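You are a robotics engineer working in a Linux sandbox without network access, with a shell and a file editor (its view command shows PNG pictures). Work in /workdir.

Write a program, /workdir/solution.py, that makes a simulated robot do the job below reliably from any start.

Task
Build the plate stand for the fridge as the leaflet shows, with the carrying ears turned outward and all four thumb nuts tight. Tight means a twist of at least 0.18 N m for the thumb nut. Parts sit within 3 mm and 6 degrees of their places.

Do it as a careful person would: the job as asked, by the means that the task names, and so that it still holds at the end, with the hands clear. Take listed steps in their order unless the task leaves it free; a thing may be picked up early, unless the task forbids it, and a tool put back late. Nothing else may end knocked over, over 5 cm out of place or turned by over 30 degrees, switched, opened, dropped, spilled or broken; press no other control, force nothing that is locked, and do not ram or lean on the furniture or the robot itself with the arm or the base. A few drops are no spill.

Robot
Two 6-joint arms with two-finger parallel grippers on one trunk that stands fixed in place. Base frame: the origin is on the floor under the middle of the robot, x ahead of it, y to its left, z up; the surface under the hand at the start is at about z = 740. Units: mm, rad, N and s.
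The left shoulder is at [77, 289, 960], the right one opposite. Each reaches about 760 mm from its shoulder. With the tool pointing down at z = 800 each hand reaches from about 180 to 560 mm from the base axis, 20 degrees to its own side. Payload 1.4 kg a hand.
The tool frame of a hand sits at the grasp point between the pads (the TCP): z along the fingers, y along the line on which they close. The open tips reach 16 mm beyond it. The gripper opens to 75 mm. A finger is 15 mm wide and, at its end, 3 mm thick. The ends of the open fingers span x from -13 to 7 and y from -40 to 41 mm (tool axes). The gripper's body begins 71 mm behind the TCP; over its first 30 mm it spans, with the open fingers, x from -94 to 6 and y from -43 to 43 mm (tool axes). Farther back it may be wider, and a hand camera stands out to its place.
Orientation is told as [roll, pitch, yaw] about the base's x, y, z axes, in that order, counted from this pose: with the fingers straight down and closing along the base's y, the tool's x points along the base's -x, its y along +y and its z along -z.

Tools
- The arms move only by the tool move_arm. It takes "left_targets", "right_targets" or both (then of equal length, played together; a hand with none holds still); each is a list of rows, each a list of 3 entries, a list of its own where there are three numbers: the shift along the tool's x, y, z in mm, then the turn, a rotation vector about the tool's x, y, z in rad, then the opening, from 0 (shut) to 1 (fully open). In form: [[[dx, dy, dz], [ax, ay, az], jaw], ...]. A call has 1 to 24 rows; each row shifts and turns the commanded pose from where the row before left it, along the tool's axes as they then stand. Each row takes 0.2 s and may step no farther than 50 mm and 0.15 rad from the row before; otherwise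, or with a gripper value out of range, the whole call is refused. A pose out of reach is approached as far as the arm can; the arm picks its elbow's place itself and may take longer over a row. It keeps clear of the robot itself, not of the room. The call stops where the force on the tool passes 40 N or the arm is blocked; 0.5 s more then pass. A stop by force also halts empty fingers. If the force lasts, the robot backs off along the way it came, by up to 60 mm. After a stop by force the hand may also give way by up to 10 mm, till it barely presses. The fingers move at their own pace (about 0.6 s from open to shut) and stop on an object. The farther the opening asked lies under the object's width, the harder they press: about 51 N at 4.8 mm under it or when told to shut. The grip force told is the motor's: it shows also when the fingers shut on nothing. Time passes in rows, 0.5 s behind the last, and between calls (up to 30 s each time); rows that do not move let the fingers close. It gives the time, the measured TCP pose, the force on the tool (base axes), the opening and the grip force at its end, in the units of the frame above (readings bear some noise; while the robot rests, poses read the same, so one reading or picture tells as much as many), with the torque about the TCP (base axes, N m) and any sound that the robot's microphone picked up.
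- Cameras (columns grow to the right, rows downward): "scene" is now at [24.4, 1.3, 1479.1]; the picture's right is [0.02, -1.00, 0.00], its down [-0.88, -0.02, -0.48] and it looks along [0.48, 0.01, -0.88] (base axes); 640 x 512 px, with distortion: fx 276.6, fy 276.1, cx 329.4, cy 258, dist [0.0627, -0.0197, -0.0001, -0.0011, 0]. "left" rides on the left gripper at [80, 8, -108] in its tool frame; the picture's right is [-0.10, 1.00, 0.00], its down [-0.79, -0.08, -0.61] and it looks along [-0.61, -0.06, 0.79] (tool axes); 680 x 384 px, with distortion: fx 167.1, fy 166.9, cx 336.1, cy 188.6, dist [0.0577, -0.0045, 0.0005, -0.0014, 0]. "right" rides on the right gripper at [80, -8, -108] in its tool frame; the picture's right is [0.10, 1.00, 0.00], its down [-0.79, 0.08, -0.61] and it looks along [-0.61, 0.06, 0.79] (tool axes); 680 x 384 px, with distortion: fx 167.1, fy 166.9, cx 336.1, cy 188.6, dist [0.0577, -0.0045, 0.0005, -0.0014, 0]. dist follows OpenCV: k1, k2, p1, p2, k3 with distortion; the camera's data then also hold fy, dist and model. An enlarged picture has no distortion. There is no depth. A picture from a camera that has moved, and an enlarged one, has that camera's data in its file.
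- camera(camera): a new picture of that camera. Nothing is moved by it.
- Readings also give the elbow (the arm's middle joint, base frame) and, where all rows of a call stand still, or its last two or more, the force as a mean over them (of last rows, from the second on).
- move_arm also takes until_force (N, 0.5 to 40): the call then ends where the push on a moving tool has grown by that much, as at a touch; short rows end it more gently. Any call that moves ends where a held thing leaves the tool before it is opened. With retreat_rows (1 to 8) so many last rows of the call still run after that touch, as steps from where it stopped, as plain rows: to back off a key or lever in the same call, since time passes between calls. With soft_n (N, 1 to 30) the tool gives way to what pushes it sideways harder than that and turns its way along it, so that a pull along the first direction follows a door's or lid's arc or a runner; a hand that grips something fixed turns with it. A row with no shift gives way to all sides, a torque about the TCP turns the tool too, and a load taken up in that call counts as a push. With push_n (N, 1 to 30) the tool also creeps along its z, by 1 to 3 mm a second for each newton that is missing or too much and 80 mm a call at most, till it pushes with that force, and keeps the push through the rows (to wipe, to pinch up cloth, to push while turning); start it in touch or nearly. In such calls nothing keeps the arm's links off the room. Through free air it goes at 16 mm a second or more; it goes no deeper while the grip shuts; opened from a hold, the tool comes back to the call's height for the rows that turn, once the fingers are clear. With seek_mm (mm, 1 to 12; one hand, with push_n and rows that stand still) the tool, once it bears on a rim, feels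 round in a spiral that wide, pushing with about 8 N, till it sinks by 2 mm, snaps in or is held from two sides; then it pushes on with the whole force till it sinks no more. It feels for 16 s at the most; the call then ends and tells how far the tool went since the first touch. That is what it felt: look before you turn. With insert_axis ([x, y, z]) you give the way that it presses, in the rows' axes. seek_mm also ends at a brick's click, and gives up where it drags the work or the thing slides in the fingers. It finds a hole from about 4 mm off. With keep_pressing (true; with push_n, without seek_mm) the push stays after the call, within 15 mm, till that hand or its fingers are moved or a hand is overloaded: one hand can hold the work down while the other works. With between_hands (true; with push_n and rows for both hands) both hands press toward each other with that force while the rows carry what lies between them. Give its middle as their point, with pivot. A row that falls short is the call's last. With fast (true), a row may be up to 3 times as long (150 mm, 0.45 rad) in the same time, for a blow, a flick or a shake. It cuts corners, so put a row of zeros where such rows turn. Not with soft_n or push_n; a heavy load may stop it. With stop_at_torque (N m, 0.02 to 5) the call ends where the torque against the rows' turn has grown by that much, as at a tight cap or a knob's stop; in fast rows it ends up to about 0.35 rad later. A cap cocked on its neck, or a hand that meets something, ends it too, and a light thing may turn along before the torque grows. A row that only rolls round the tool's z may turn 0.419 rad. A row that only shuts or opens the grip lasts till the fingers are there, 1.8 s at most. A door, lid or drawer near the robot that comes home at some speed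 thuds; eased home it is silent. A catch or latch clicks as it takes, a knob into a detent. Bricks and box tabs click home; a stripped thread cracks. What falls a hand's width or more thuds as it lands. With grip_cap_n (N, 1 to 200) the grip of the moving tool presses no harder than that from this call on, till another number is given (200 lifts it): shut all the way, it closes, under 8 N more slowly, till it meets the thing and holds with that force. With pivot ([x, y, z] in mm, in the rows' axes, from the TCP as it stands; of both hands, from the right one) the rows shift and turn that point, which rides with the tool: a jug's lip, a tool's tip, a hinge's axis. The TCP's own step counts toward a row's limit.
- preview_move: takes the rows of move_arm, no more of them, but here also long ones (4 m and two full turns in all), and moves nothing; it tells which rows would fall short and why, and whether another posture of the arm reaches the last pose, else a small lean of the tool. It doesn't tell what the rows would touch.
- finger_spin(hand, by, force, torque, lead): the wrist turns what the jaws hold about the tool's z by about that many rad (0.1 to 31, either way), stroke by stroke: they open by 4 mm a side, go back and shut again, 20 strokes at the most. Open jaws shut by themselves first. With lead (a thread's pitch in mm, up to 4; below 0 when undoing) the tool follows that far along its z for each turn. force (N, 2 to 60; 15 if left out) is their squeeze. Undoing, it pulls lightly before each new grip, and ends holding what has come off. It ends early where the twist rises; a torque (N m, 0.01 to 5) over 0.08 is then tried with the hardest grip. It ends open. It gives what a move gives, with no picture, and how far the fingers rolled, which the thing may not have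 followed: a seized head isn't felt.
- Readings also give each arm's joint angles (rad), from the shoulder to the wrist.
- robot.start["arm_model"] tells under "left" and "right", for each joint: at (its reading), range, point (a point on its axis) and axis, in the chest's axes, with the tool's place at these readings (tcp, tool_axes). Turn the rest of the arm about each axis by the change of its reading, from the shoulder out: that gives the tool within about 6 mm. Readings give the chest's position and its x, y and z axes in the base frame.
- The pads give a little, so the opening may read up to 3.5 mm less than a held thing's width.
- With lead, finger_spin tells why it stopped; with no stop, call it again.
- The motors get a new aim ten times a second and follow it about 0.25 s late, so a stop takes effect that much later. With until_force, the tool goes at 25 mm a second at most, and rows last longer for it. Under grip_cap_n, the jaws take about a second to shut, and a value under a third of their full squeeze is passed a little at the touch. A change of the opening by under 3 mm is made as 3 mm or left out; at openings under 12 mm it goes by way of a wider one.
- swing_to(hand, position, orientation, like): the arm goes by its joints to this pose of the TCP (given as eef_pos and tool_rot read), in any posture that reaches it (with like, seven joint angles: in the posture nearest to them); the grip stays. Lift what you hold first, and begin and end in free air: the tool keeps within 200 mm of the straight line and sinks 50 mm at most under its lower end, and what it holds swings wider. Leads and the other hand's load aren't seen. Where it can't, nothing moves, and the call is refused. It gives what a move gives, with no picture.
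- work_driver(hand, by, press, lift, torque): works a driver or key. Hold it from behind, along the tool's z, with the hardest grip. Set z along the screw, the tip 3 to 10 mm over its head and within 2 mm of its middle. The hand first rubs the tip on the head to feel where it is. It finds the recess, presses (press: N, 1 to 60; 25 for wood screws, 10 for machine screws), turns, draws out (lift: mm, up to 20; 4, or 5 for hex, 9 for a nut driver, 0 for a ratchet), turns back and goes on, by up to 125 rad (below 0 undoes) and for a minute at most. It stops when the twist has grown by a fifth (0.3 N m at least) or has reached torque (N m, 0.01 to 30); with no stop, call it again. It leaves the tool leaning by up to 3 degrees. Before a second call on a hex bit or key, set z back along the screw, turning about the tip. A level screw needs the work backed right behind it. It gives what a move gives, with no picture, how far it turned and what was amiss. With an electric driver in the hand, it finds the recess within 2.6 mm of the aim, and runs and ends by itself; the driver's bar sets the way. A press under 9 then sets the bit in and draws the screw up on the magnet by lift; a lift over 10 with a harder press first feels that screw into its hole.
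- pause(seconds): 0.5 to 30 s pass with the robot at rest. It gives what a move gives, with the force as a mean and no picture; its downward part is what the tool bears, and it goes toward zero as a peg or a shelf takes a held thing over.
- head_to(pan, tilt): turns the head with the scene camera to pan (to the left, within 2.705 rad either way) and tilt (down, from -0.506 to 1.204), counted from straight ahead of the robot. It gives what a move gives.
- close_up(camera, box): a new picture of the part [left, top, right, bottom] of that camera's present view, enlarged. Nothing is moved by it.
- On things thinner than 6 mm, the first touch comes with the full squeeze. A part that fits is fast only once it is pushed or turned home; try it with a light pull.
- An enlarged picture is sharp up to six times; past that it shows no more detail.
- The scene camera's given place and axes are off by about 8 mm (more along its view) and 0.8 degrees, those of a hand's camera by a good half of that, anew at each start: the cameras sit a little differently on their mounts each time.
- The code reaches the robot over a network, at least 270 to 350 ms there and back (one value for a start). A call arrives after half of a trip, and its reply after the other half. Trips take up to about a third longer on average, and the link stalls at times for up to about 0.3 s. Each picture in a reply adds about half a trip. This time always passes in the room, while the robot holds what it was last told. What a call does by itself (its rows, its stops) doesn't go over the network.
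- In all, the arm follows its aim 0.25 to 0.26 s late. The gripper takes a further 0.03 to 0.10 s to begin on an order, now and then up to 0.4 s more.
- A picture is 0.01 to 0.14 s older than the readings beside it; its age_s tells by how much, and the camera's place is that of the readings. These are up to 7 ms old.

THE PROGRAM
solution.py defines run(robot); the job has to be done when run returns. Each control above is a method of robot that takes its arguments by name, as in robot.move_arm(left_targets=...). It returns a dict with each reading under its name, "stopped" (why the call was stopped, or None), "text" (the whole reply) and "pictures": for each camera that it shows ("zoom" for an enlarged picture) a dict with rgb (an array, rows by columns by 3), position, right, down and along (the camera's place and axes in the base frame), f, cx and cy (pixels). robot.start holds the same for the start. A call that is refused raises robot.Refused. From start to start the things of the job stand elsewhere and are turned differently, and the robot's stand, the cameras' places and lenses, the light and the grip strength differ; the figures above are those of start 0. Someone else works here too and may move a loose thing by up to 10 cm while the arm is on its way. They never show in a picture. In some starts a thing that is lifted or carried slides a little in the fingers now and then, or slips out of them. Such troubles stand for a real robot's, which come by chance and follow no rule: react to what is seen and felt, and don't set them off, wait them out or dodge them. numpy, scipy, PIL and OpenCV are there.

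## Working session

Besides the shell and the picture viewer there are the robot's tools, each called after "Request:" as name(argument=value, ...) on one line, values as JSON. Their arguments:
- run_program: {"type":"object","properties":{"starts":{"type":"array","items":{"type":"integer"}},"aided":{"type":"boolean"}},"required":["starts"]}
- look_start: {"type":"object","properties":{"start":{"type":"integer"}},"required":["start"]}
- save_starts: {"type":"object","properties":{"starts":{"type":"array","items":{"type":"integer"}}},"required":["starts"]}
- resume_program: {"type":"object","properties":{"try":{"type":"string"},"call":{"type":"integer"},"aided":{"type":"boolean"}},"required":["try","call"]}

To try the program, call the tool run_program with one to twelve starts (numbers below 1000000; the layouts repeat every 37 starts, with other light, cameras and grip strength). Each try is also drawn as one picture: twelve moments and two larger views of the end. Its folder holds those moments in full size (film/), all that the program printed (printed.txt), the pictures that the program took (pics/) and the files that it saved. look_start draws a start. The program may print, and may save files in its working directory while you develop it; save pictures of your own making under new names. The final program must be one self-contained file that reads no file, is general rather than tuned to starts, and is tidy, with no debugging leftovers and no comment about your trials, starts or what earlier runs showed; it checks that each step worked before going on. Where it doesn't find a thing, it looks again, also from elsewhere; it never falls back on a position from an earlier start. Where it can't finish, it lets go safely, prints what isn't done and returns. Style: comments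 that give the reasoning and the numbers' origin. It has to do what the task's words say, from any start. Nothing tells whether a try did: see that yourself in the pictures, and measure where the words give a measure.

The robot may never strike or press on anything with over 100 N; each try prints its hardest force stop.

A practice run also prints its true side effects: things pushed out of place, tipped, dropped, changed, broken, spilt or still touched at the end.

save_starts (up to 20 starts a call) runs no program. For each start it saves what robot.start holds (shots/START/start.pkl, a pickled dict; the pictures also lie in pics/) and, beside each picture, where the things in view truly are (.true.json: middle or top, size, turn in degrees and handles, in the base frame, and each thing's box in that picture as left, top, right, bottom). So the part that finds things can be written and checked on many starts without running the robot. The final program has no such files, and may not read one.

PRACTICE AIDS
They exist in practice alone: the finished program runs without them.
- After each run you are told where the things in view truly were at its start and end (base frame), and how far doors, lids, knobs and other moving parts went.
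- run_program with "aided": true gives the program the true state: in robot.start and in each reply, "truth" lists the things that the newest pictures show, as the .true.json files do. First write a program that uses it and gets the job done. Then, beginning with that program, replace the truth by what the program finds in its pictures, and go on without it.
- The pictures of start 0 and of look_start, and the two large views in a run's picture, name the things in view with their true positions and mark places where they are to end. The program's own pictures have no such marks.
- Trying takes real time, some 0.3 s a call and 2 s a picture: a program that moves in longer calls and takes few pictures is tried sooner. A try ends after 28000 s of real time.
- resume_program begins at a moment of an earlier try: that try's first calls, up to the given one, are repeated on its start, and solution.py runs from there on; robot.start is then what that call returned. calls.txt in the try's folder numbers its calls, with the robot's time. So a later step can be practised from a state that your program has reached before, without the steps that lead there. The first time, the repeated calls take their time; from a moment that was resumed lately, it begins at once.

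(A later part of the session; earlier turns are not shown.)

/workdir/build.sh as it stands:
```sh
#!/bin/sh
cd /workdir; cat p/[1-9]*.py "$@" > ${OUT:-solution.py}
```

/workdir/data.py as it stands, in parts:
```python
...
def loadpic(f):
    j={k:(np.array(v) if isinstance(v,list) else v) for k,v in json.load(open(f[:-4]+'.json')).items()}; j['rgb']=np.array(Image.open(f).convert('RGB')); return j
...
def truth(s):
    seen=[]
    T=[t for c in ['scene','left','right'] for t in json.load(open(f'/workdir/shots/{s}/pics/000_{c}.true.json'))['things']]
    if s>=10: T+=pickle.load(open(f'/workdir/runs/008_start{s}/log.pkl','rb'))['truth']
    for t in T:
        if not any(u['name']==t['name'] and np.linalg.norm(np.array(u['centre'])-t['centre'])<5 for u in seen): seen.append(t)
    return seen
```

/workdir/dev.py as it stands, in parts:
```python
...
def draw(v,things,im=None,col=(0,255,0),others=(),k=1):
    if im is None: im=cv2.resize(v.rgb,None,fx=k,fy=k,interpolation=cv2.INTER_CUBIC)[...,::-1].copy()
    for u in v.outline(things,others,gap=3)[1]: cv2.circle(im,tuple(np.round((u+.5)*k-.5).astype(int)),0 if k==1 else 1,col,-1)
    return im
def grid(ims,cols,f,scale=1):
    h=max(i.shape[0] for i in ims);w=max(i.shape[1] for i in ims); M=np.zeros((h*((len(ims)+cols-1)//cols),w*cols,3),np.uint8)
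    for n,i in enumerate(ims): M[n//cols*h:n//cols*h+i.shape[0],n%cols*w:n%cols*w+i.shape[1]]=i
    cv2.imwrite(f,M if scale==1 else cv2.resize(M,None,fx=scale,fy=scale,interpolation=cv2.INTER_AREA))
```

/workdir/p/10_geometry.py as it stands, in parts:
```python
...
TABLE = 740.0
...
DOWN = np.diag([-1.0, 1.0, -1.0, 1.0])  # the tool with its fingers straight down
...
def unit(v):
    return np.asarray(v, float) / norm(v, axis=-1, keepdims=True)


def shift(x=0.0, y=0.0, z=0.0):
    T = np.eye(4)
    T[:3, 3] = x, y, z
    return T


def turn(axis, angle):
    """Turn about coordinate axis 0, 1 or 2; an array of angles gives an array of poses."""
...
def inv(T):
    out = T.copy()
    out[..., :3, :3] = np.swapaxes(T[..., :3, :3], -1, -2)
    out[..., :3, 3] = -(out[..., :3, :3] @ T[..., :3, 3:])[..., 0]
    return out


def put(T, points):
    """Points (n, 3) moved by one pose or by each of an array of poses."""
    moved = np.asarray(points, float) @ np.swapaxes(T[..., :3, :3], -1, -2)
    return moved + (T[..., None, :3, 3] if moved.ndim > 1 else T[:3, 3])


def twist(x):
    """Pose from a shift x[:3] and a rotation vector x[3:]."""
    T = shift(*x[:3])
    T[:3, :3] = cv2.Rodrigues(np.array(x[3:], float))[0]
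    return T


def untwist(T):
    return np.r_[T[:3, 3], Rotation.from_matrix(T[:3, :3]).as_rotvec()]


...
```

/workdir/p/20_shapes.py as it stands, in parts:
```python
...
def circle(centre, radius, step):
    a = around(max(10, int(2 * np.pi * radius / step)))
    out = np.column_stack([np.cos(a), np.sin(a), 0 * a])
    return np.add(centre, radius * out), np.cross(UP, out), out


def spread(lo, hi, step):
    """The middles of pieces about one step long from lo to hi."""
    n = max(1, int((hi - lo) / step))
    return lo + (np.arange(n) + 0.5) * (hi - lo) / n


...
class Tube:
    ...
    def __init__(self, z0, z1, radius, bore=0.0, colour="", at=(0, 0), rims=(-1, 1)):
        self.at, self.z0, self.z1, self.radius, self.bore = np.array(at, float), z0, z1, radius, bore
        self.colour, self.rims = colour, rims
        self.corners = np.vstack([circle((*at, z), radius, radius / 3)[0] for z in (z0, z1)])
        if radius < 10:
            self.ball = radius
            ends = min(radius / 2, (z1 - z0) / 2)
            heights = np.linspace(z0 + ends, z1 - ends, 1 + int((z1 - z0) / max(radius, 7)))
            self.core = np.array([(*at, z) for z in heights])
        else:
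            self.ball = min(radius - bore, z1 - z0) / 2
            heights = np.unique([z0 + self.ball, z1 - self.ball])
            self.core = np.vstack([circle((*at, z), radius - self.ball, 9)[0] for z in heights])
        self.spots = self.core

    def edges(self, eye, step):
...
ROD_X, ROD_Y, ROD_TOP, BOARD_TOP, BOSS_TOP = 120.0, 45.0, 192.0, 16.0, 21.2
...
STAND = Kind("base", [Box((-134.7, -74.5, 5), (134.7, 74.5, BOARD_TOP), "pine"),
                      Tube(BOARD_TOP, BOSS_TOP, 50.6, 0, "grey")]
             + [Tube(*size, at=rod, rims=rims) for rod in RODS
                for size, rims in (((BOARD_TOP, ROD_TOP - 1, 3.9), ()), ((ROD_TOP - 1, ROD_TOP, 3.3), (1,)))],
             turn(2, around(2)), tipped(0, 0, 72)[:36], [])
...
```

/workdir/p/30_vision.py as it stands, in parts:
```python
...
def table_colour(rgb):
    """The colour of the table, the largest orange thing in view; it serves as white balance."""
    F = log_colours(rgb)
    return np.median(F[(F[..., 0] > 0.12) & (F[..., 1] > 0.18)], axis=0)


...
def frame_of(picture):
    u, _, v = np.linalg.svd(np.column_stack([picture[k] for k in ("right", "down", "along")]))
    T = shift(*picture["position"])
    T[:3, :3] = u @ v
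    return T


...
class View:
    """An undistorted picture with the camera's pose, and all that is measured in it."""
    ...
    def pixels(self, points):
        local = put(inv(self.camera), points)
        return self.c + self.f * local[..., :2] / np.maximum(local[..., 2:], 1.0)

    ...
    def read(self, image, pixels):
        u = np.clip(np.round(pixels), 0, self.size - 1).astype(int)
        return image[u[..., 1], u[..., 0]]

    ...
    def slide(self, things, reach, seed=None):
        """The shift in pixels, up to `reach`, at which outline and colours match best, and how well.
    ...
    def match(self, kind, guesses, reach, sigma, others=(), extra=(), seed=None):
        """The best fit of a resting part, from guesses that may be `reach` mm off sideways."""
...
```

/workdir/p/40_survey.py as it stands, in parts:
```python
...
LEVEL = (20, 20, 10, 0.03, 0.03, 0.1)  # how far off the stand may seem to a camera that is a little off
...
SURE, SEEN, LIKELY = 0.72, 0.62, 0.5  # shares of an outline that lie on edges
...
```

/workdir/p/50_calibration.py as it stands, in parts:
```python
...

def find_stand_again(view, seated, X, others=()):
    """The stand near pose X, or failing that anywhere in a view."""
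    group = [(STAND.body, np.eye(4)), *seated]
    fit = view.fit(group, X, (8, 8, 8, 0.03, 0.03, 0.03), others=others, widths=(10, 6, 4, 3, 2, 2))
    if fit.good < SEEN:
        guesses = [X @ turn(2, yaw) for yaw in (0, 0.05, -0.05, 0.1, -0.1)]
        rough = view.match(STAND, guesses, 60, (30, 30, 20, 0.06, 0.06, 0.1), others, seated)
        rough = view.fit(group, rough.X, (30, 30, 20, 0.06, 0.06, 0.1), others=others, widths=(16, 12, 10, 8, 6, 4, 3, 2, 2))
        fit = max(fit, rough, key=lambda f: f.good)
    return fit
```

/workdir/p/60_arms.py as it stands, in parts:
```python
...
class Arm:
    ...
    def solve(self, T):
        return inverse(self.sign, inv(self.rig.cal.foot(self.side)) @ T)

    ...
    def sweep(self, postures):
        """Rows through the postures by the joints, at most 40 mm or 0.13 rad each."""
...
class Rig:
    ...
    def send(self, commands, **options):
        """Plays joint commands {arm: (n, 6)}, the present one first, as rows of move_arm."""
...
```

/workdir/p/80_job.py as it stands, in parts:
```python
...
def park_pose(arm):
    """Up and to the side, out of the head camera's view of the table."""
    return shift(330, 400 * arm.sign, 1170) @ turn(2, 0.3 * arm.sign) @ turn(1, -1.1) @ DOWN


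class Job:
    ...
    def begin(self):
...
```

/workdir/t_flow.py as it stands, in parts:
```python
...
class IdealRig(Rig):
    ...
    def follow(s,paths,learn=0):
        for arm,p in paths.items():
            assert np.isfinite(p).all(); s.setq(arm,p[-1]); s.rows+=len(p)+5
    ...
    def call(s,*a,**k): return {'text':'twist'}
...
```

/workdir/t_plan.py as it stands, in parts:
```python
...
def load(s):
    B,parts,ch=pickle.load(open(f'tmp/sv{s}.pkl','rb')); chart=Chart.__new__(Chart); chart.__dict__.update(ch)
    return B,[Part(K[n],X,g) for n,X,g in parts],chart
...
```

```bash
cd /workdir; cat > src/e_servo2.py <<'E'


import pickle
def run(robot):
    job=Job(robot); rig=job.rig; job.begin(); out=[]
    def rec(tag,arm):
        s=rig.state; out.append((arm.side,tag,s['time'],arm.aim.copy(),arm.read,np.delete(s[arm.side+'_joint angles'],2),np.array(s[arm.side+'_eef_pos']),np.array(s[arm.side+'_tool_rot']),np.array(s[arm.side+'_contact_force'])))
    def wait(tag,arm,n,sec=0.5):
        for i in range(n): rig.call('pause',seconds=sec); rec(tag+'_p',arm)
    def cmd(arm,cs): rig.send({arm:np.array([arm.aim]+list(cs))})
    for arm,P in ((job.arms[1],shift(340,-130,990)@turn(2,1.0)@turn(1,-0.1)@DOWN),(job.arms[0],shift(380,-60,1010)@turn(2,-0.7)@turn(1,-0.7)@DOWN)):
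        rig.follow({arm:arm.sweep([arm.solve(P)])},0.5); rec('arrive',arm); wait('arrive',arm,4); wait('arrive',arm,2,5)
        for sg in (1,-1):
            cmd(arm,[arm.aim+sg*0.035]); rec('big',arm); wait('big',arm,3); wait('big',arm,1,4)
            for i in range(4): cmd(arm,[arm.aim+sg*0.002]); rec('small',arm); wait('small',arm,1)
            for i in range(12): cmd(arm,[arm.aim-sg*0.003]); rec('back',arm); wait('back',arm,1)
        for j in range(6):
            e=np.eye(6)[j]
            for sg in (1,-1): cmd(arm,[arm.aim+sg*0.035*e]); rec('one%d'%j,arm); wait('one',arm,1)
        rig.follow({arm:arm.sweep([arm.solve(park_pose(arm))])},0.5)
    pickle.dump(out,open('servo.pkl','wb'))
E
./build.sh src/e_servo2.py
```

```text
(no output)
```

Request:
run_program(starts=[3,40])

```text
start 3: the program ran to its end; ended at 304 s after 217 calls; force stops 0; side effects: none; picture: runs/011_start3/film.png
truly, at the start (base frame, mm): plate stand base middle [437.0, -23.0, 836.0], turned 155.0 degrees; plate ring middle [305.0, -350.0, 755.0], turned -90.0 degrees; plate bar middle [353.0, 266.0, 762.0], turned -90.0 degrees; plate bar middle [407.0, 266.0, 762.0], turned -90.0 degrees; plate bar middle [611.0, 343.0, 746.0], turned 78.0 degrees; plate bar middle [515.0, 266.0, 762.0], turned -90.0 degrees; carrying ear middle [265.0, 348.0, 761.0], turned 3.0 degrees; carrying ear middle [256.0, 248.0, 762.0], turned 107.0 degrees; short sleeve middle [561.0, -185.0, 769.0], turned 65.0 degrees; long sleeve middle [535.0, -249.0, 787.0], turned -90.0 degrees; short sleeve middle [609.0, -294.0, 769.0], turned 133.0 degrees; long sleeve middle [535.0, -303.0, 787.0], turned -90.0 degrees; short sleeve middle [495.0, -396.0, 777.0], turned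 121.0 degrees; long sleeve middle [535.0, -357.0, 787.0], turned -90.0 degrees; short sleeve middle [618.0, -386.0, 769.0], turned -101.0 degrees; long sleeve middle [535.0, -411.0, 787.0], turned -90.0 degrees
truly, at the end (base frame, mm): plate stand base middle [437.0, -23.0, 836.0], turned 155.0 degrees; plate ring middle [305.0, -350.0, 755.0], turned -90.0 degrees; plate bar middle [353.0, 266.0, 762.0], turned -90.0 degrees; plate bar middle [407.0, 266.0, 762.0], turned -90.0 degrees; plate bar middle [611.0, 343.0, 746.0], turned 78.0 degrees; plate bar middle [515.0, 266.0, 762.0], turned -90.0 degrees; carrying ear middle [265.0, 348.0, 761.0], turned 3.0 degrees; carrying ear middle [256.0, 248.0, 762.0], turned 107.0 degrees; short sleeve middle [561.0, -185.0, 769.0], turned 65.0 degrees; long sleeve middle [535.0, -249.0, 787.0], turned -90.0 degrees; short sleeve middle [609.0, -294.0, 769.0], turned 133.0 degrees; long sleeve middle [535.0, -303.0, 787.0], turned -90.0 degrees; short sleeve middle [495.0, -396.0, 777.0], turned 121.0 degrees; long sleeve middle [535.0, -357.0, 787.0], turned -90.0 degrees; short sleeve middle [618.0, -386.0, 769.0], turned -101.0 degrees; long sleeve middle [535.0, -411.0, 787.0], turned -90.0 degrees

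start 40: the program ran to its end; ended at 314 s after 217 calls; force stops 0; side effects: none; picture: runs/011_start40/film.png
truly, at the start (base frame, mm): plate stand base middle [437.0, -23.0, 836.0], turned 155.0 degrees; plate ring middle [305.0, -350.0, 755.0], turned -90.0 degrees; plate bar middle [353.0, 266.0, 762.0], turned -90.0 degrees; plate bar middle [407.0, 266.0, 762.0], turned -90.0 degrees; plate bar middle [611.0, 343.0, 746.0], turned 78.0 degrees; plate bar middle [515.0, 266.0, 762.0], turned -90.0 degrees; carrying ear middle [265.0, 348.0, 761.0], turned 3.0 degrees; carrying ear middle [256.0, 248.0, 762.0], turned 107.0 degrees; short sleeve middle [561.0, -185.0, 769.0], turned 65.0 degrees; long sleeve middle [535.0, -249.0, 787.0], turned -90.0 degrees; short sleeve middle [609.0, -294.0, 769.0], turned 133.0 degrees; long sleeve middle [535.0, -303.0, 787.0], turned -90.0 degrees; short sleeve middle [495.0, -396.0, 777.0], turned 121.0 degrees; long sleeve middle [535.0, -357.0, 787.0], turned -90.0 degrees; short sleeve middle [618.0, -386.0, 769.0], turned -101.0 degrees; long sleeve middle [535.0, -411.0, 787.0], turned -90.0 degrees
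truly, at the end (base frame, mm): plate stand base middle [437.0, -23.0, 836.0], turned 155.0 degrees; plate ring middle [305.0, -350.0, 755.0], turned -90.0 degrees; plate bar middle [353.0, 266.0, 762.0], turned -90.0 degrees; plate bar middle [407.0, 266.0, 762.0], turned -90.0 degrees; plate bar middle [611.0, 343.0, 746.0], turned 78.0 degrees; plate bar middle [515.0, 266.0, 762.0], turned -90.0 degrees; carrying ear middle [265.0, 348.0, 761.0], turned 3.0 degrees; carrying ear middle [256.0, 248.0, 762.0], turned 107.0 degrees; short sleeve middle [561.0, -185.0, 769.0], turned 65.0 degrees; long sleeve middle [535.0, -249.0, 787.0], turned -90.0 degrees; short sleeve middle [609.0, -294.0, 769.0], turned 133.0 degrees; long sleeve middle [535.0, -303.0, 787.0], turned -90.0 degrees; short sleeve middle [495.0, -396.0, 777.0], turned 121.0 degrees; long sleeve middle [535.0, -357.0, 787.0], turned -90.0 degrees; short sleeve middle [618.0, -386.0, 769.0], turned -101.0 degrees; long sleeve middle [535.0, -411.0, 787.0], turned -90.0 degrees
```

```bash
cd /workdir; cat > /tmp/s2.py <<'E'
import pickle,glob,numpy as np,sys
np.set_printoptions(precision=1,suppress=True,linewidth=200,floatmode='fixed')
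o=pickle.load(open(sys.argv[1],'rb'))
o=[r for r in o if r[0]==sys.argv[2]]
r0=o[0]
for r in o[:int(sys.argv[3])]:
    print('%-9s %.1f'%(r[1],r[2]),'cmd',' '.join('%5.1f'%v for v in 1e3*(r[3]-r0[4])),'| ik',' '.join('%5.1f'%v for v in 1e3*(r[4]-r0[4])),'| q',' '.join('%3.0f'%v for v in 1e3*(r[5]-r0[5])),'|',r[6]-r0[6])
E
python /tmp/s2.py runs/011_start3/servo.pkl right 44
```

```text
arrive    15.9 cmd   7.4  12.2 -11.4   8.3   8.5  -8.0 | ik   0.0   0.0   0.0   0.0   0.0   0.0 | q   0   0   0   0   0   0 | [0.0 0.0 0.0]
arrive_p  17.2 cmd   7.4  12.2 -11.4   8.3   8.5  -8.0 | ik   0.1   0.6  -1.2   0.6   0.0   0.1 | q   0   0  -2   0   0   0 | [0.1 0.1 0.1]
arrive_p  18.5 cmd   7.4  12.2 -11.4   8.3   8.5  -8.0 | ik   0.1   0.6  -1.2   0.6   0.0   0.1 | q   0   0  -2   0   0   0 | [0.1 0.1 0.1]
arrive_p  19.8 cmd   7.4  12.2 -11.4   8.3   8.5  -8.0 | ik   0.3   0.8  -1.9   1.0   0.0   0.3 | q   0   0  -2   0   0   0 | [0.1 0.2 0.2]
arrive_p  21.1 cmd   7.4  12.2 -11.4   8.3   8.5  -8.0 | ik   0.2   1.2  -2.3   1.1   0.0   0.2 | q   0   0  -2   0   0   0 | [0.2 0.2 0.2]
arrive_p  26.9 cmd   7.4  12.2 -11.4   8.3   8.5  -8.0 | ik   0.7   2.2  -4.1   1.8   0.1   0.7 | q   0   0  -4   0   0   0 | [0.3 0.5 0.3]
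arrive_p  32.7 cmd   7.4  12.2 -11.4   8.3   8.5  -8.0 | ik   0.4   1.3  -3.9   0.8  -1.0  -1.5 | q   0   2  -4   0   0   0 | [0.5 0.6 0.5]
big       33.7 cmd  42.4  47.2  23.6  43.3  43.5  27.0 | ik  36.4  37.4  10.3  39.6  32.6  15.6 | q  37  35  10  38  35  16 | [-12.8  -0.4 -11.9]
big_p     35.0 cmd  42.4  47.2  23.6  43.3  43.5  27.0 | ik  36.7  36.7  12.4  38.2  32.6  16.0 | q  37  37  12  38  34  16 | [-13.0  -0.4 -12.2]
big_p     36.2 cmd  42.4  47.2  23.6  43.3  43.5  27.0 | ik  37.1  37.2  12.2  38.7  33.0  16.3 | q  37  37  12  38  34  16 | [-13.1  -0.4 -12.3]
big_p     37.5 cmd  42.4  47.2  23.6  43.3  43.5  27.0 | ik  37.2  36.9  13.1  38.2  33.0  16.5 | q  37  37  12  38  34  16 | [-13.2  -0.4 -12.4]
big_p     42.3 cmd  42.4  47.2  23.6  43.3  43.5  27.0 | ik  36.8  35.8  15.3  37.5  32.1  16.1 | q  37  37  14  38  34  16 | [-13.5  -0.6 -12.6]
small     43.4 cmd  44.4  49.2  25.6  45.3  45.5  29.0 | ik  39.0  38.9  17.6  39.3  33.0  23.3 | q  41  41  16  40  34  23 | [-14.8  -0.5 -13.9]
small_p   44.6 cmd  44.4  49.2  25.6  45.3  45.5  29.0 | ik  39.3  40.1  16.8  40.8  33.7  23.6 | q  41  41  16  42  34  23 | [-14.9  -0.6 -14.0]
small     45.8 cmd  46.4  51.2  27.6  47.3  47.5  31.0 | ik  39.7  41.7  17.9  41.8  37.5  23.0 | q  41  42  16  44  39  23 | [-15.0  -1.3 -14.6]
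small_p   47.1 cmd  46.4  51.2  27.6  47.3  47.5  31.0 | ik  42.1  43.6  14.9  46.6  39.1  23.4 | q  42  42  16  45  39  23 | [-15.6  -1.1 -14.3]
small     48.1 cmd  48.4  53.2  29.6  49.3  49.5  33.0 | ik  43.3  42.2  27.9  44.0  38.4  24.7 | q  44  42  26  45  39  25 | [-17.9  -2.1 -16.7]
small_p   49.4 cmd  48.4  53.2  29.6  49.3  49.5  33.0 | ik  43.2  42.5  27.9  43.7  38.4  24.5 | q  44  42  26  44  39  25 | [-17.8  -2.1 -16.8]
small     50.4 cmd  50.4  55.2  31.6  51.3  51.5  35.0 | ik  47.2  43.3  27.8  46.0  44.0  25.6 | q  48  44  26  47  44  25 | [-18.4  -2.1 -16.8]
small_p   51.7 cmd  50.4  55.2  31.6  51.3  51.5  35.0 | ik  47.2  43.3  28.2  45.6  44.0  25.6 | q  48  44  26  47  44  25 | [-18.4  -2.1 -16.9]
back      52.7 cmd  47.4  52.2  28.6  48.3  48.5  32.0 | ik  45.5  44.5  28.7  43.7  41.8  26.9 | q  46  44  28  44  42  27 | [-18.1  -2.0 -17.5]
back_p    54.0 cmd  47.4  52.2  28.6  48.3  48.5  32.0 | ik  46.6  45.3  28.7  45.8  42.9  28.1 | q  48  44  28  45  44  28 | [-18.6  -2.1 -17.6]
back      55.0 cmd  44.4  49.2  25.6  45.3  45.5  29.0 | ik  44.7  46.0  27.6  46.0  40.7  27.1 | q  44  44  28  45  42  27 | [-18.3  -2.2 -17.6]
back_p    56.3 cmd  44.4  49.2  25.6  45.3  45.5  29.0 | ik  45.1  44.8  29.2  44.9  42.5  27.6 | q  46  46  28  45  44  27 | [-18.3  -2.4 -17.6]
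back      57.5 cmd  41.4  46.2  22.6  42.3  42.5  26.0 | ik  46.6  46.0  27.6  47.1  43.3  28.0 | q  46  46  26  47  44  28 | [-18.6  -2.2 -17.5]
back_p    58.7 cmd  41.4  46.2  22.6  42.3  42.5  26.0 | ik  44.5  45.8  27.0  46.0  42.5  27.9 | q  44  46  26  45  44  27 | [-18.0  -2.4 -17.4]
back      59.7 cmd  38.4  43.2  19.6  39.3  39.5  23.0 | ik  41.6  44.1  27.7  45.2  41.8  26.0 | q  42  44  26  45  42  27 | [-17.5  -3.1 -17.1]
back_p    61.0 cmd  38.4  43.2  19.6  39.3  39.5  23.0 | ik  41.3  44.8  26.8  45.4  41.8  25.7 | q  42  44  26  45  42  27 | [-17.3  -3.1 -17.1]
back      62.0 cmd  35.4  40.2  16.6  36.3  36.5  20.0 | ik  39.0  45.4  23.3  40.2  42.8  27.3 | q  39  44  23  40  42  27 | [-15.2  -2.6 -16.8]
back_p    63.3 cmd  35.4  40.2  16.6  36.3  36.5  20.0 | ik  38.9  44.9  23.3  40.8  42.8  27.2 | q  39  44  23  40  42  27 | [-15.3  -2.7 -16.6]
back      64.3 cmd  32.4  37.2  13.6  33.3  33.5  17.0 | ik  37.8  44.6  22.0  38.2  42.2  26.1 | q  39  44  23  37  44  27 | [-14.4  -2.4 -16.4]
back_p    65.6 cmd  32.4  37.2  13.6  33.3  33.5  17.0 | ik  37.5  44.1  22.2  37.7  41.8  25.8 | q  39  44  23  37  44  27 | [-14.3  -2.4 -16.3]
back      66.5 cmd  29.4  34.2  10.6  30.3  30.5  14.0 | ik  32.4  44.5  21.5  34.1  38.0  23.7 | q  34  44  23  33  41  25 | [-12.9  -2.7 -16.5]
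back_p    67.8 cmd  29.4  34.2  10.6  30.3  30.5  14.0 | ik  33.1  44.1  21.7  33.6  39.9  24.4 | q  34  42  23  33  41  25 | [-12.8  -2.7 -16.4]
back      68.8 cmd  26.4  31.2   7.6  27.3  27.5  11.0 | ik  29.6  43.1  21.1  32.3  36.5  16.9 | q  30  42  21  33  39  18 | [-11.9  -3.1 -16.1]
back_p    70.1 cmd  26.4  31.2   7.6  27.3  27.5  11.0 | ik  29.5  43.4  20.2  32.8  36.5  16.7 | q  30  42  19  33  39  18 | [-11.8  -3.1 -16.0]
back      71.1 cmd  23.4  28.2   4.6  24.3  24.5   8.0 | ik  27.3  35.8  15.3  25.6  34.6  18.5 | q  28  35  16  24  35  18 | [ -9.4  -1.8 -13.0]
back_p    72.4 cmd  23.4  28.2   4.6  24.3  24.5   8.0 | ik  26.7  33.1  17.9  22.8  33.4  18.0 | q  28  35  16  24  35  18 | [ -9.4  -1.8 -12.9]
back      73.4 cmd  20.4  25.2   1.6  21.3  21.5   5.0 | ik  26.9  34.9  12.9  23.5  34.4  13.2 | q  27  35  12  24  34  13 | [ -8.3  -1.4 -12.3]
back_p    74.7 cmd  20.4  25.2   1.6  21.3  21.5   5.0 | ik  26.2  34.1  13.2  22.5  32.7  12.5 | q  27  34  12  24  35  13 | [ -8.2  -1.3 -12.2]
back      75.7 cmd  17.4  22.2  -1.4  18.3  18.5   2.0 | ik  23.5  34.9   7.4  24.8  33.7  12.8 | q  23  34   7  24  35  13 | [ -7.0  -1.7 -11.1]
back_p    77.0 cmd  17.4  22.2  -1.4  18.3  18.5   2.0 | ik  23.2  33.7   8.3  23.3  32.9  12.6 | q  23  34   7  24  35  13 | [ -6.9  -1.6 -11.0]
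back      78.0 cmd  14.4  19.2  -4.4  15.3  15.5  -1.0 | ik  17.5  33.3   5.4  22.3  25.3   3.9 | q  18  34   3  23  27   6 | [ -5.6  -1.8 -10.4]
back_p    79.2 cmd  14.4  19.2  -4.4  15.3  15.5  -1.0 | ik  17.4  33.6   5.0  22.4  25.3   3.8 | q  18  34   3  23  27   6 | [ -5.5  -1.8 -10.4]
```

```bash
cd /workdir; cat dev.py data.py; for s in 0 5 10; do tail -22 runs/009_start$s/log.txt | head -5| cut -c1-200; ls runs/009_start$s/pics | tr '\n' ' '; echo; done; cat runs/009_start0/calls.txt | cut -c1-200 | tail -4
```

```text
import glob,time,pickle,sys
for _f in sorted(glob.glob('/workdir/p/[1-9]*.py')): exec(compile(open(_f).read(),_f,'exec'))
from data import *
np.set_printoptions(precision=2,suppress=True,linewidth=170)
def draw(v,things,im=None,col=(0,255,0),others=(),k=1):
    if im is None: im=cv2.resize(v.rgb,None,fx=k,fy=k,interpolation=cv2.INTER_CUBIC)[...,::-1].copy()
    for u in v.outline(things,others,gap=3)[1]: cv2.circle(im,tuple(np.round((u+.5)*k-.5).astype(int)),0 if k==1 else 1,col,-1)
    return im
def grid(ims,cols,f,scale=1):
    h=max(i.shape[0] for i in ims);w=max(i.shape[1] for i in ims); M=np.zeros((h*((len(ims)+cols-1)//cols),w*cols,3),np.uint8)
    for n,i in enumerate(ims): M[n//cols*h:n//cols*h+i.shape[0],n%cols*w:n%cols*w+i.shape[1]]=i
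    cv2.imwrite(f,M if scale==1 else cv2.resize(M,None,fx=scale,fy=scale,interpolation=cv2.INTER_AREA))
import json,glob,pickle,numpy as np
from PIL import Image
def loadpic(f):
    j={k:(np.array(v) if isinstance(v,list) else v) for k,v in json.load(open(f[:-4]+'.json')).items()}; j['rgb']=np.array(Image.open(f).convert('RGB')); return j
def tiles(s): return [loadpic(f) for f in sorted(glob.glob(f'/workdir/runs/00{4 if s<10 else 8}_start{s}/pics/*zoom.png'))]
def truth(s):
    seen=[]
    T=[t for c in ['scene','left','right'] for t in json.load(open(f'/workdir/shots/{s}/pics/000_{c}.true.json'))['things']]
    if s>=10: T+=pickle.load(open(f'/workdir/runs/008_start{s}/log.pkl','rb'))['truth']
    for t in T:
        if not any(u['name']==t['name'] and np.linalg.norm(np.array(u['centre'])-t['centre'])<5 for u in seen): seen.append(t)
    return seen
[10 t33]   TROUBLE in see_stand the base isn't where it was [0.3  0.36 0.25 0.27 0.39 0.4 ]
[10 t33] Traceback (most recent call last):
  File "solution.py", line 2075, in run
    Job(spy).build()
    ~~~~~~~~~~~~~~^^
000_left.json 000_left.png 000_right.json 000_right.png 000_scene.json 000_scene.png 008_zoom.json 008_zoom.png 009_zoom.json 009_zoom.png 010_zoom.json 010_zoom.png 013_zoom.json 013_zoom.png 
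[10 t26]   TROUBLE in see_stand the base isn't where it was [0.18 0.2  0.19 0.25 0.26 0.24]
[10 t26] Traceback (most recent call last):
  File "solution.py", line 2075, in run
    Job(spy).build()
    ~~~~~~~~~~~~~~^^
000_left.json 000_left.png 000_right.json 000_right.png 000_scene.json 000_scene.png 008_zoom.json 008_zoom.png 009_zoom.json 009_zoom.png 010_zoom.json 010_zoom.png 013_zoom.json 013_zoom.png 
[19 t51]   TROUBLE in see_stand the base isn't where it was [0.18 0.31 0.18 0.33 0.21 0.32]
[19 t51] Traceback (most recent call last):
  File "solution.py", line 2075, in run
    Job(spy).build()
    ~~~~~~~~~~~~~~^^
000_left.json 000_left.png 000_right.json 000_right.png 000_scene.json 000_scene.png 008_zoom.json 008_zoom.png 009_zoom.json 009_zoom.png 010_zoom.json 010_zoom.png 013_zoom.json 013_zoom.png 015_zoom.json 015_zoom.png 018_zoom.json 018_zoom.png 020_zoom.json 020_zoom.png 024_zoom.json 024_zoom.png 
7 13.0 s close_up
8 13.6 s close_up
9 32.9 s move_arm
10 33.3 s close_up
```

```bash
cd /workdir; python - <<'E'
import re
s=open('p/50_calibration.py').read()
i=s.index('def find_stand_again')
s=s[:i]+'''def find_stand_again(view, seated, X, others=()):
    """The stand near pose X, where either the camera is turned from where it is read, or the stand has been shifted."""
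    group = [(STAND.body, np.eye(4)), *seated]
    eye, middle = view.camera, put(X, (0, 0, BOARD_TOP))

    def refined(start, widths, sigma=(30, 30, 20, 0.06, 0.06, 0.1)):
        return view.fit(group, start, sigma, others=others, widths=(*widths, 6, 4, 3, 2, 2))

    def with_camera_turned(roll):
        rolled = eye @ turn(2, roll) @ inv(eye)
        score, step = view.slide([(body, rolled @ X @ Y) for body, Y in group], int(min(0.16 * view.f, 150)))
        was, now = (unit(np.r_[view.pixels(put(rolled, middle)) + s - view.c, view.f]) for s in (0, step))
        return score, eye @ twist(np.r_[0, 0, 0, np.cross(was, now)]) @ inv(eye) @ rolled @ X

    fit = refined(X, (10,), (8, 8, 8, 0.03, 0.03, 0.03))
    if fit.good < SEEN:
        starts = [start for _, start in sorted(map(with_camera_turned, np.arange(-0.12, 0.13, 0.03)), key=lambda t: -t[0])[:3]]
        starts.append(view.match(STAND, [X @ turn(2, yaw) for yaw in (0, 0.05, -0.05, 0.1, -0.1)], 60, LEVEL, others, seated).X)
        fit = max([fit] + [refined(start, widths) for start in starts for widths in ((8,), (16, 12, 10, 8))], key=lambda f: f.good)
    return fit


'''
open('p/50_calibration.py','w').write(s)
s=open('p/20_shapes.py').read()
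s=s.replace("""        self.spots = self.core
""","""        # From above, the middle is the dark bore; so the spots lie in the wall.
        wall = (radius + bore) / 2
        self.spots = np.vstack([circle((*at, z), wall, 13)[0] for z in spread(z0, z1, 13)])
""")
open('p/20_shapes.py','w').write(s)
E
cat > t_first.py <<'E'
from dev import *
ims=[]
for s,n in ((0,13),(5,13),(10,24)):
    p=loadpic(f'runs/009_start{s}/pics/{n:03d}_zoom.png'); t=[t for t in truth(s) if 'base' in t['name']][0]
    X=shift(*t['centre'][:2],TABLE)@turn(2,np.radians(t['yaw']))
    v=View(p,frame_of(p),table_colour(loadpic(f'runs/009_start{s}/pics/000_left.png')['rgb']))
    t0=time.time(); f=find_stand_again(v,[],X); print(s,f.good,time.time()-t0,untwist(inv(v.camera)@f.X@inv(X)@v.camera)*[1,1,1,57,57,57])
    ims.append(draw(v,[(STAND.body,f.X)],draw(v,[(STAND.body,X)],col=(0,0,255))))
grid(ims,2,'tmp/a.png')
E
OMP_NUM_THREADS=1 python t_first.py
```

```text
0 0.8500745 0.9151959419250488 [-0.15  7.1  -2.29 -0.74  0.32  3.84]
5 0.7976234 0.6807241439819336 [-4.89  4.83 -7.41 -3.2   2.78 -1.  ]
10 0.6065356 0.762852668762207 [-4.77 -3.3   1.65  0.99  0.69  3.9 ]
```

View /workdir/tmp/a.png

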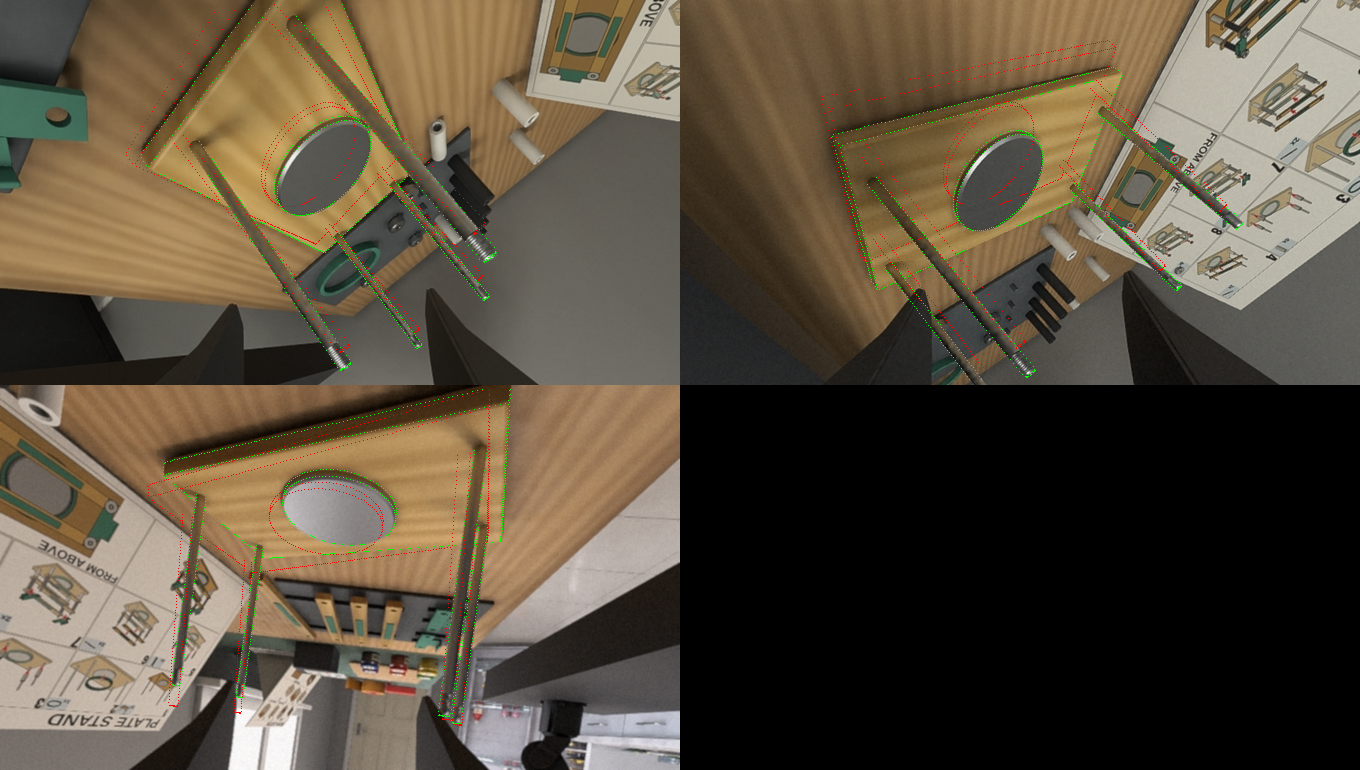

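```bash
cd /workdir; cat > /tmp/s3.py <<'E'
import pickle,glob,numpy as np,sys
for f in sorted(glob.glob('runs/011*/servo.pkl')):
  o=pickle.load(open(f,'rb'))
  for side in ('right','left'):
    print(f,side)
    for r in o:
        if r[0]==side and r[1] in('arrive','big'): print('  ',r[1],' '.join('%5.1f'%v for v in 1e3*(r[3]-r[4])))
    print('   one',[ '%.1f'%(1e3*(r[3]-r[4])[int(r[1][3])]) for r in o if r[0]==side and r[1][:3]=='one' and r[1][3]!='_'])
E
python /tmp/s3.py
```

```text
runs/011_start3/servo.pkl right
   arrive   7.4  12.2 -11.4   8.3   8.5  -8.0
   big   6.0   9.8  13.3   3.7  10.9  11.4
   big  -7.0 -17.9  -6.8  -8.3 -14.2 -10.7
   one ['0.1', '-4.0', '17.4', '-15.4', '6.5', '-9.6', '8.2', '-13.7', '6.7', '-7.8', '12.2', '-5.4']
runs/011_start3/servo.pkl left
   arrive   3.0  16.1 -12.8  -3.7   7.5   3.9
   big   1.5  12.6   4.9  11.4   9.9   5.1
   big  -7.7 -19.2  -2.4 -13.4 -13.7  -4.2
   one ['4.3', '-2.3', '5.0', '-25.3', '10.6', '-8.9', '4.4', '-10.5', '10.1', '-5.5', '2.9', '-4.9']
runs/011_start40/servo.pkl right
   arrive   4.7  11.7 -10.0   8.1   8.4  -6.4
   big   3.4   8.3  13.3   0.6   8.3   7.2
   big  -2.1 -12.5 -10.8  -5.3  -8.5  -6.8
   one ['4.1', '-6.9', '9.7', '-23.1', '9.9', '-10.6', '4.7', '-9.3', '6.3', '-8.7', '9.3', '-8.4']
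runs/011_start40/servo.pkl left
   arrive   6.5  16.7 -14.0  -7.6   9.8   6.6
   big   6.8  14.7  12.1   4.6  10.9   6.2
   big  -5.3 -17.6  -8.8 -11.8  -8.6  -3.7
   one ['4.4', '-4.8', '12.9', '-17.1', '10.7', '-18.6', '16.0', '-8.3', '13.1', '-9.4', '6.4', '0.2']
```

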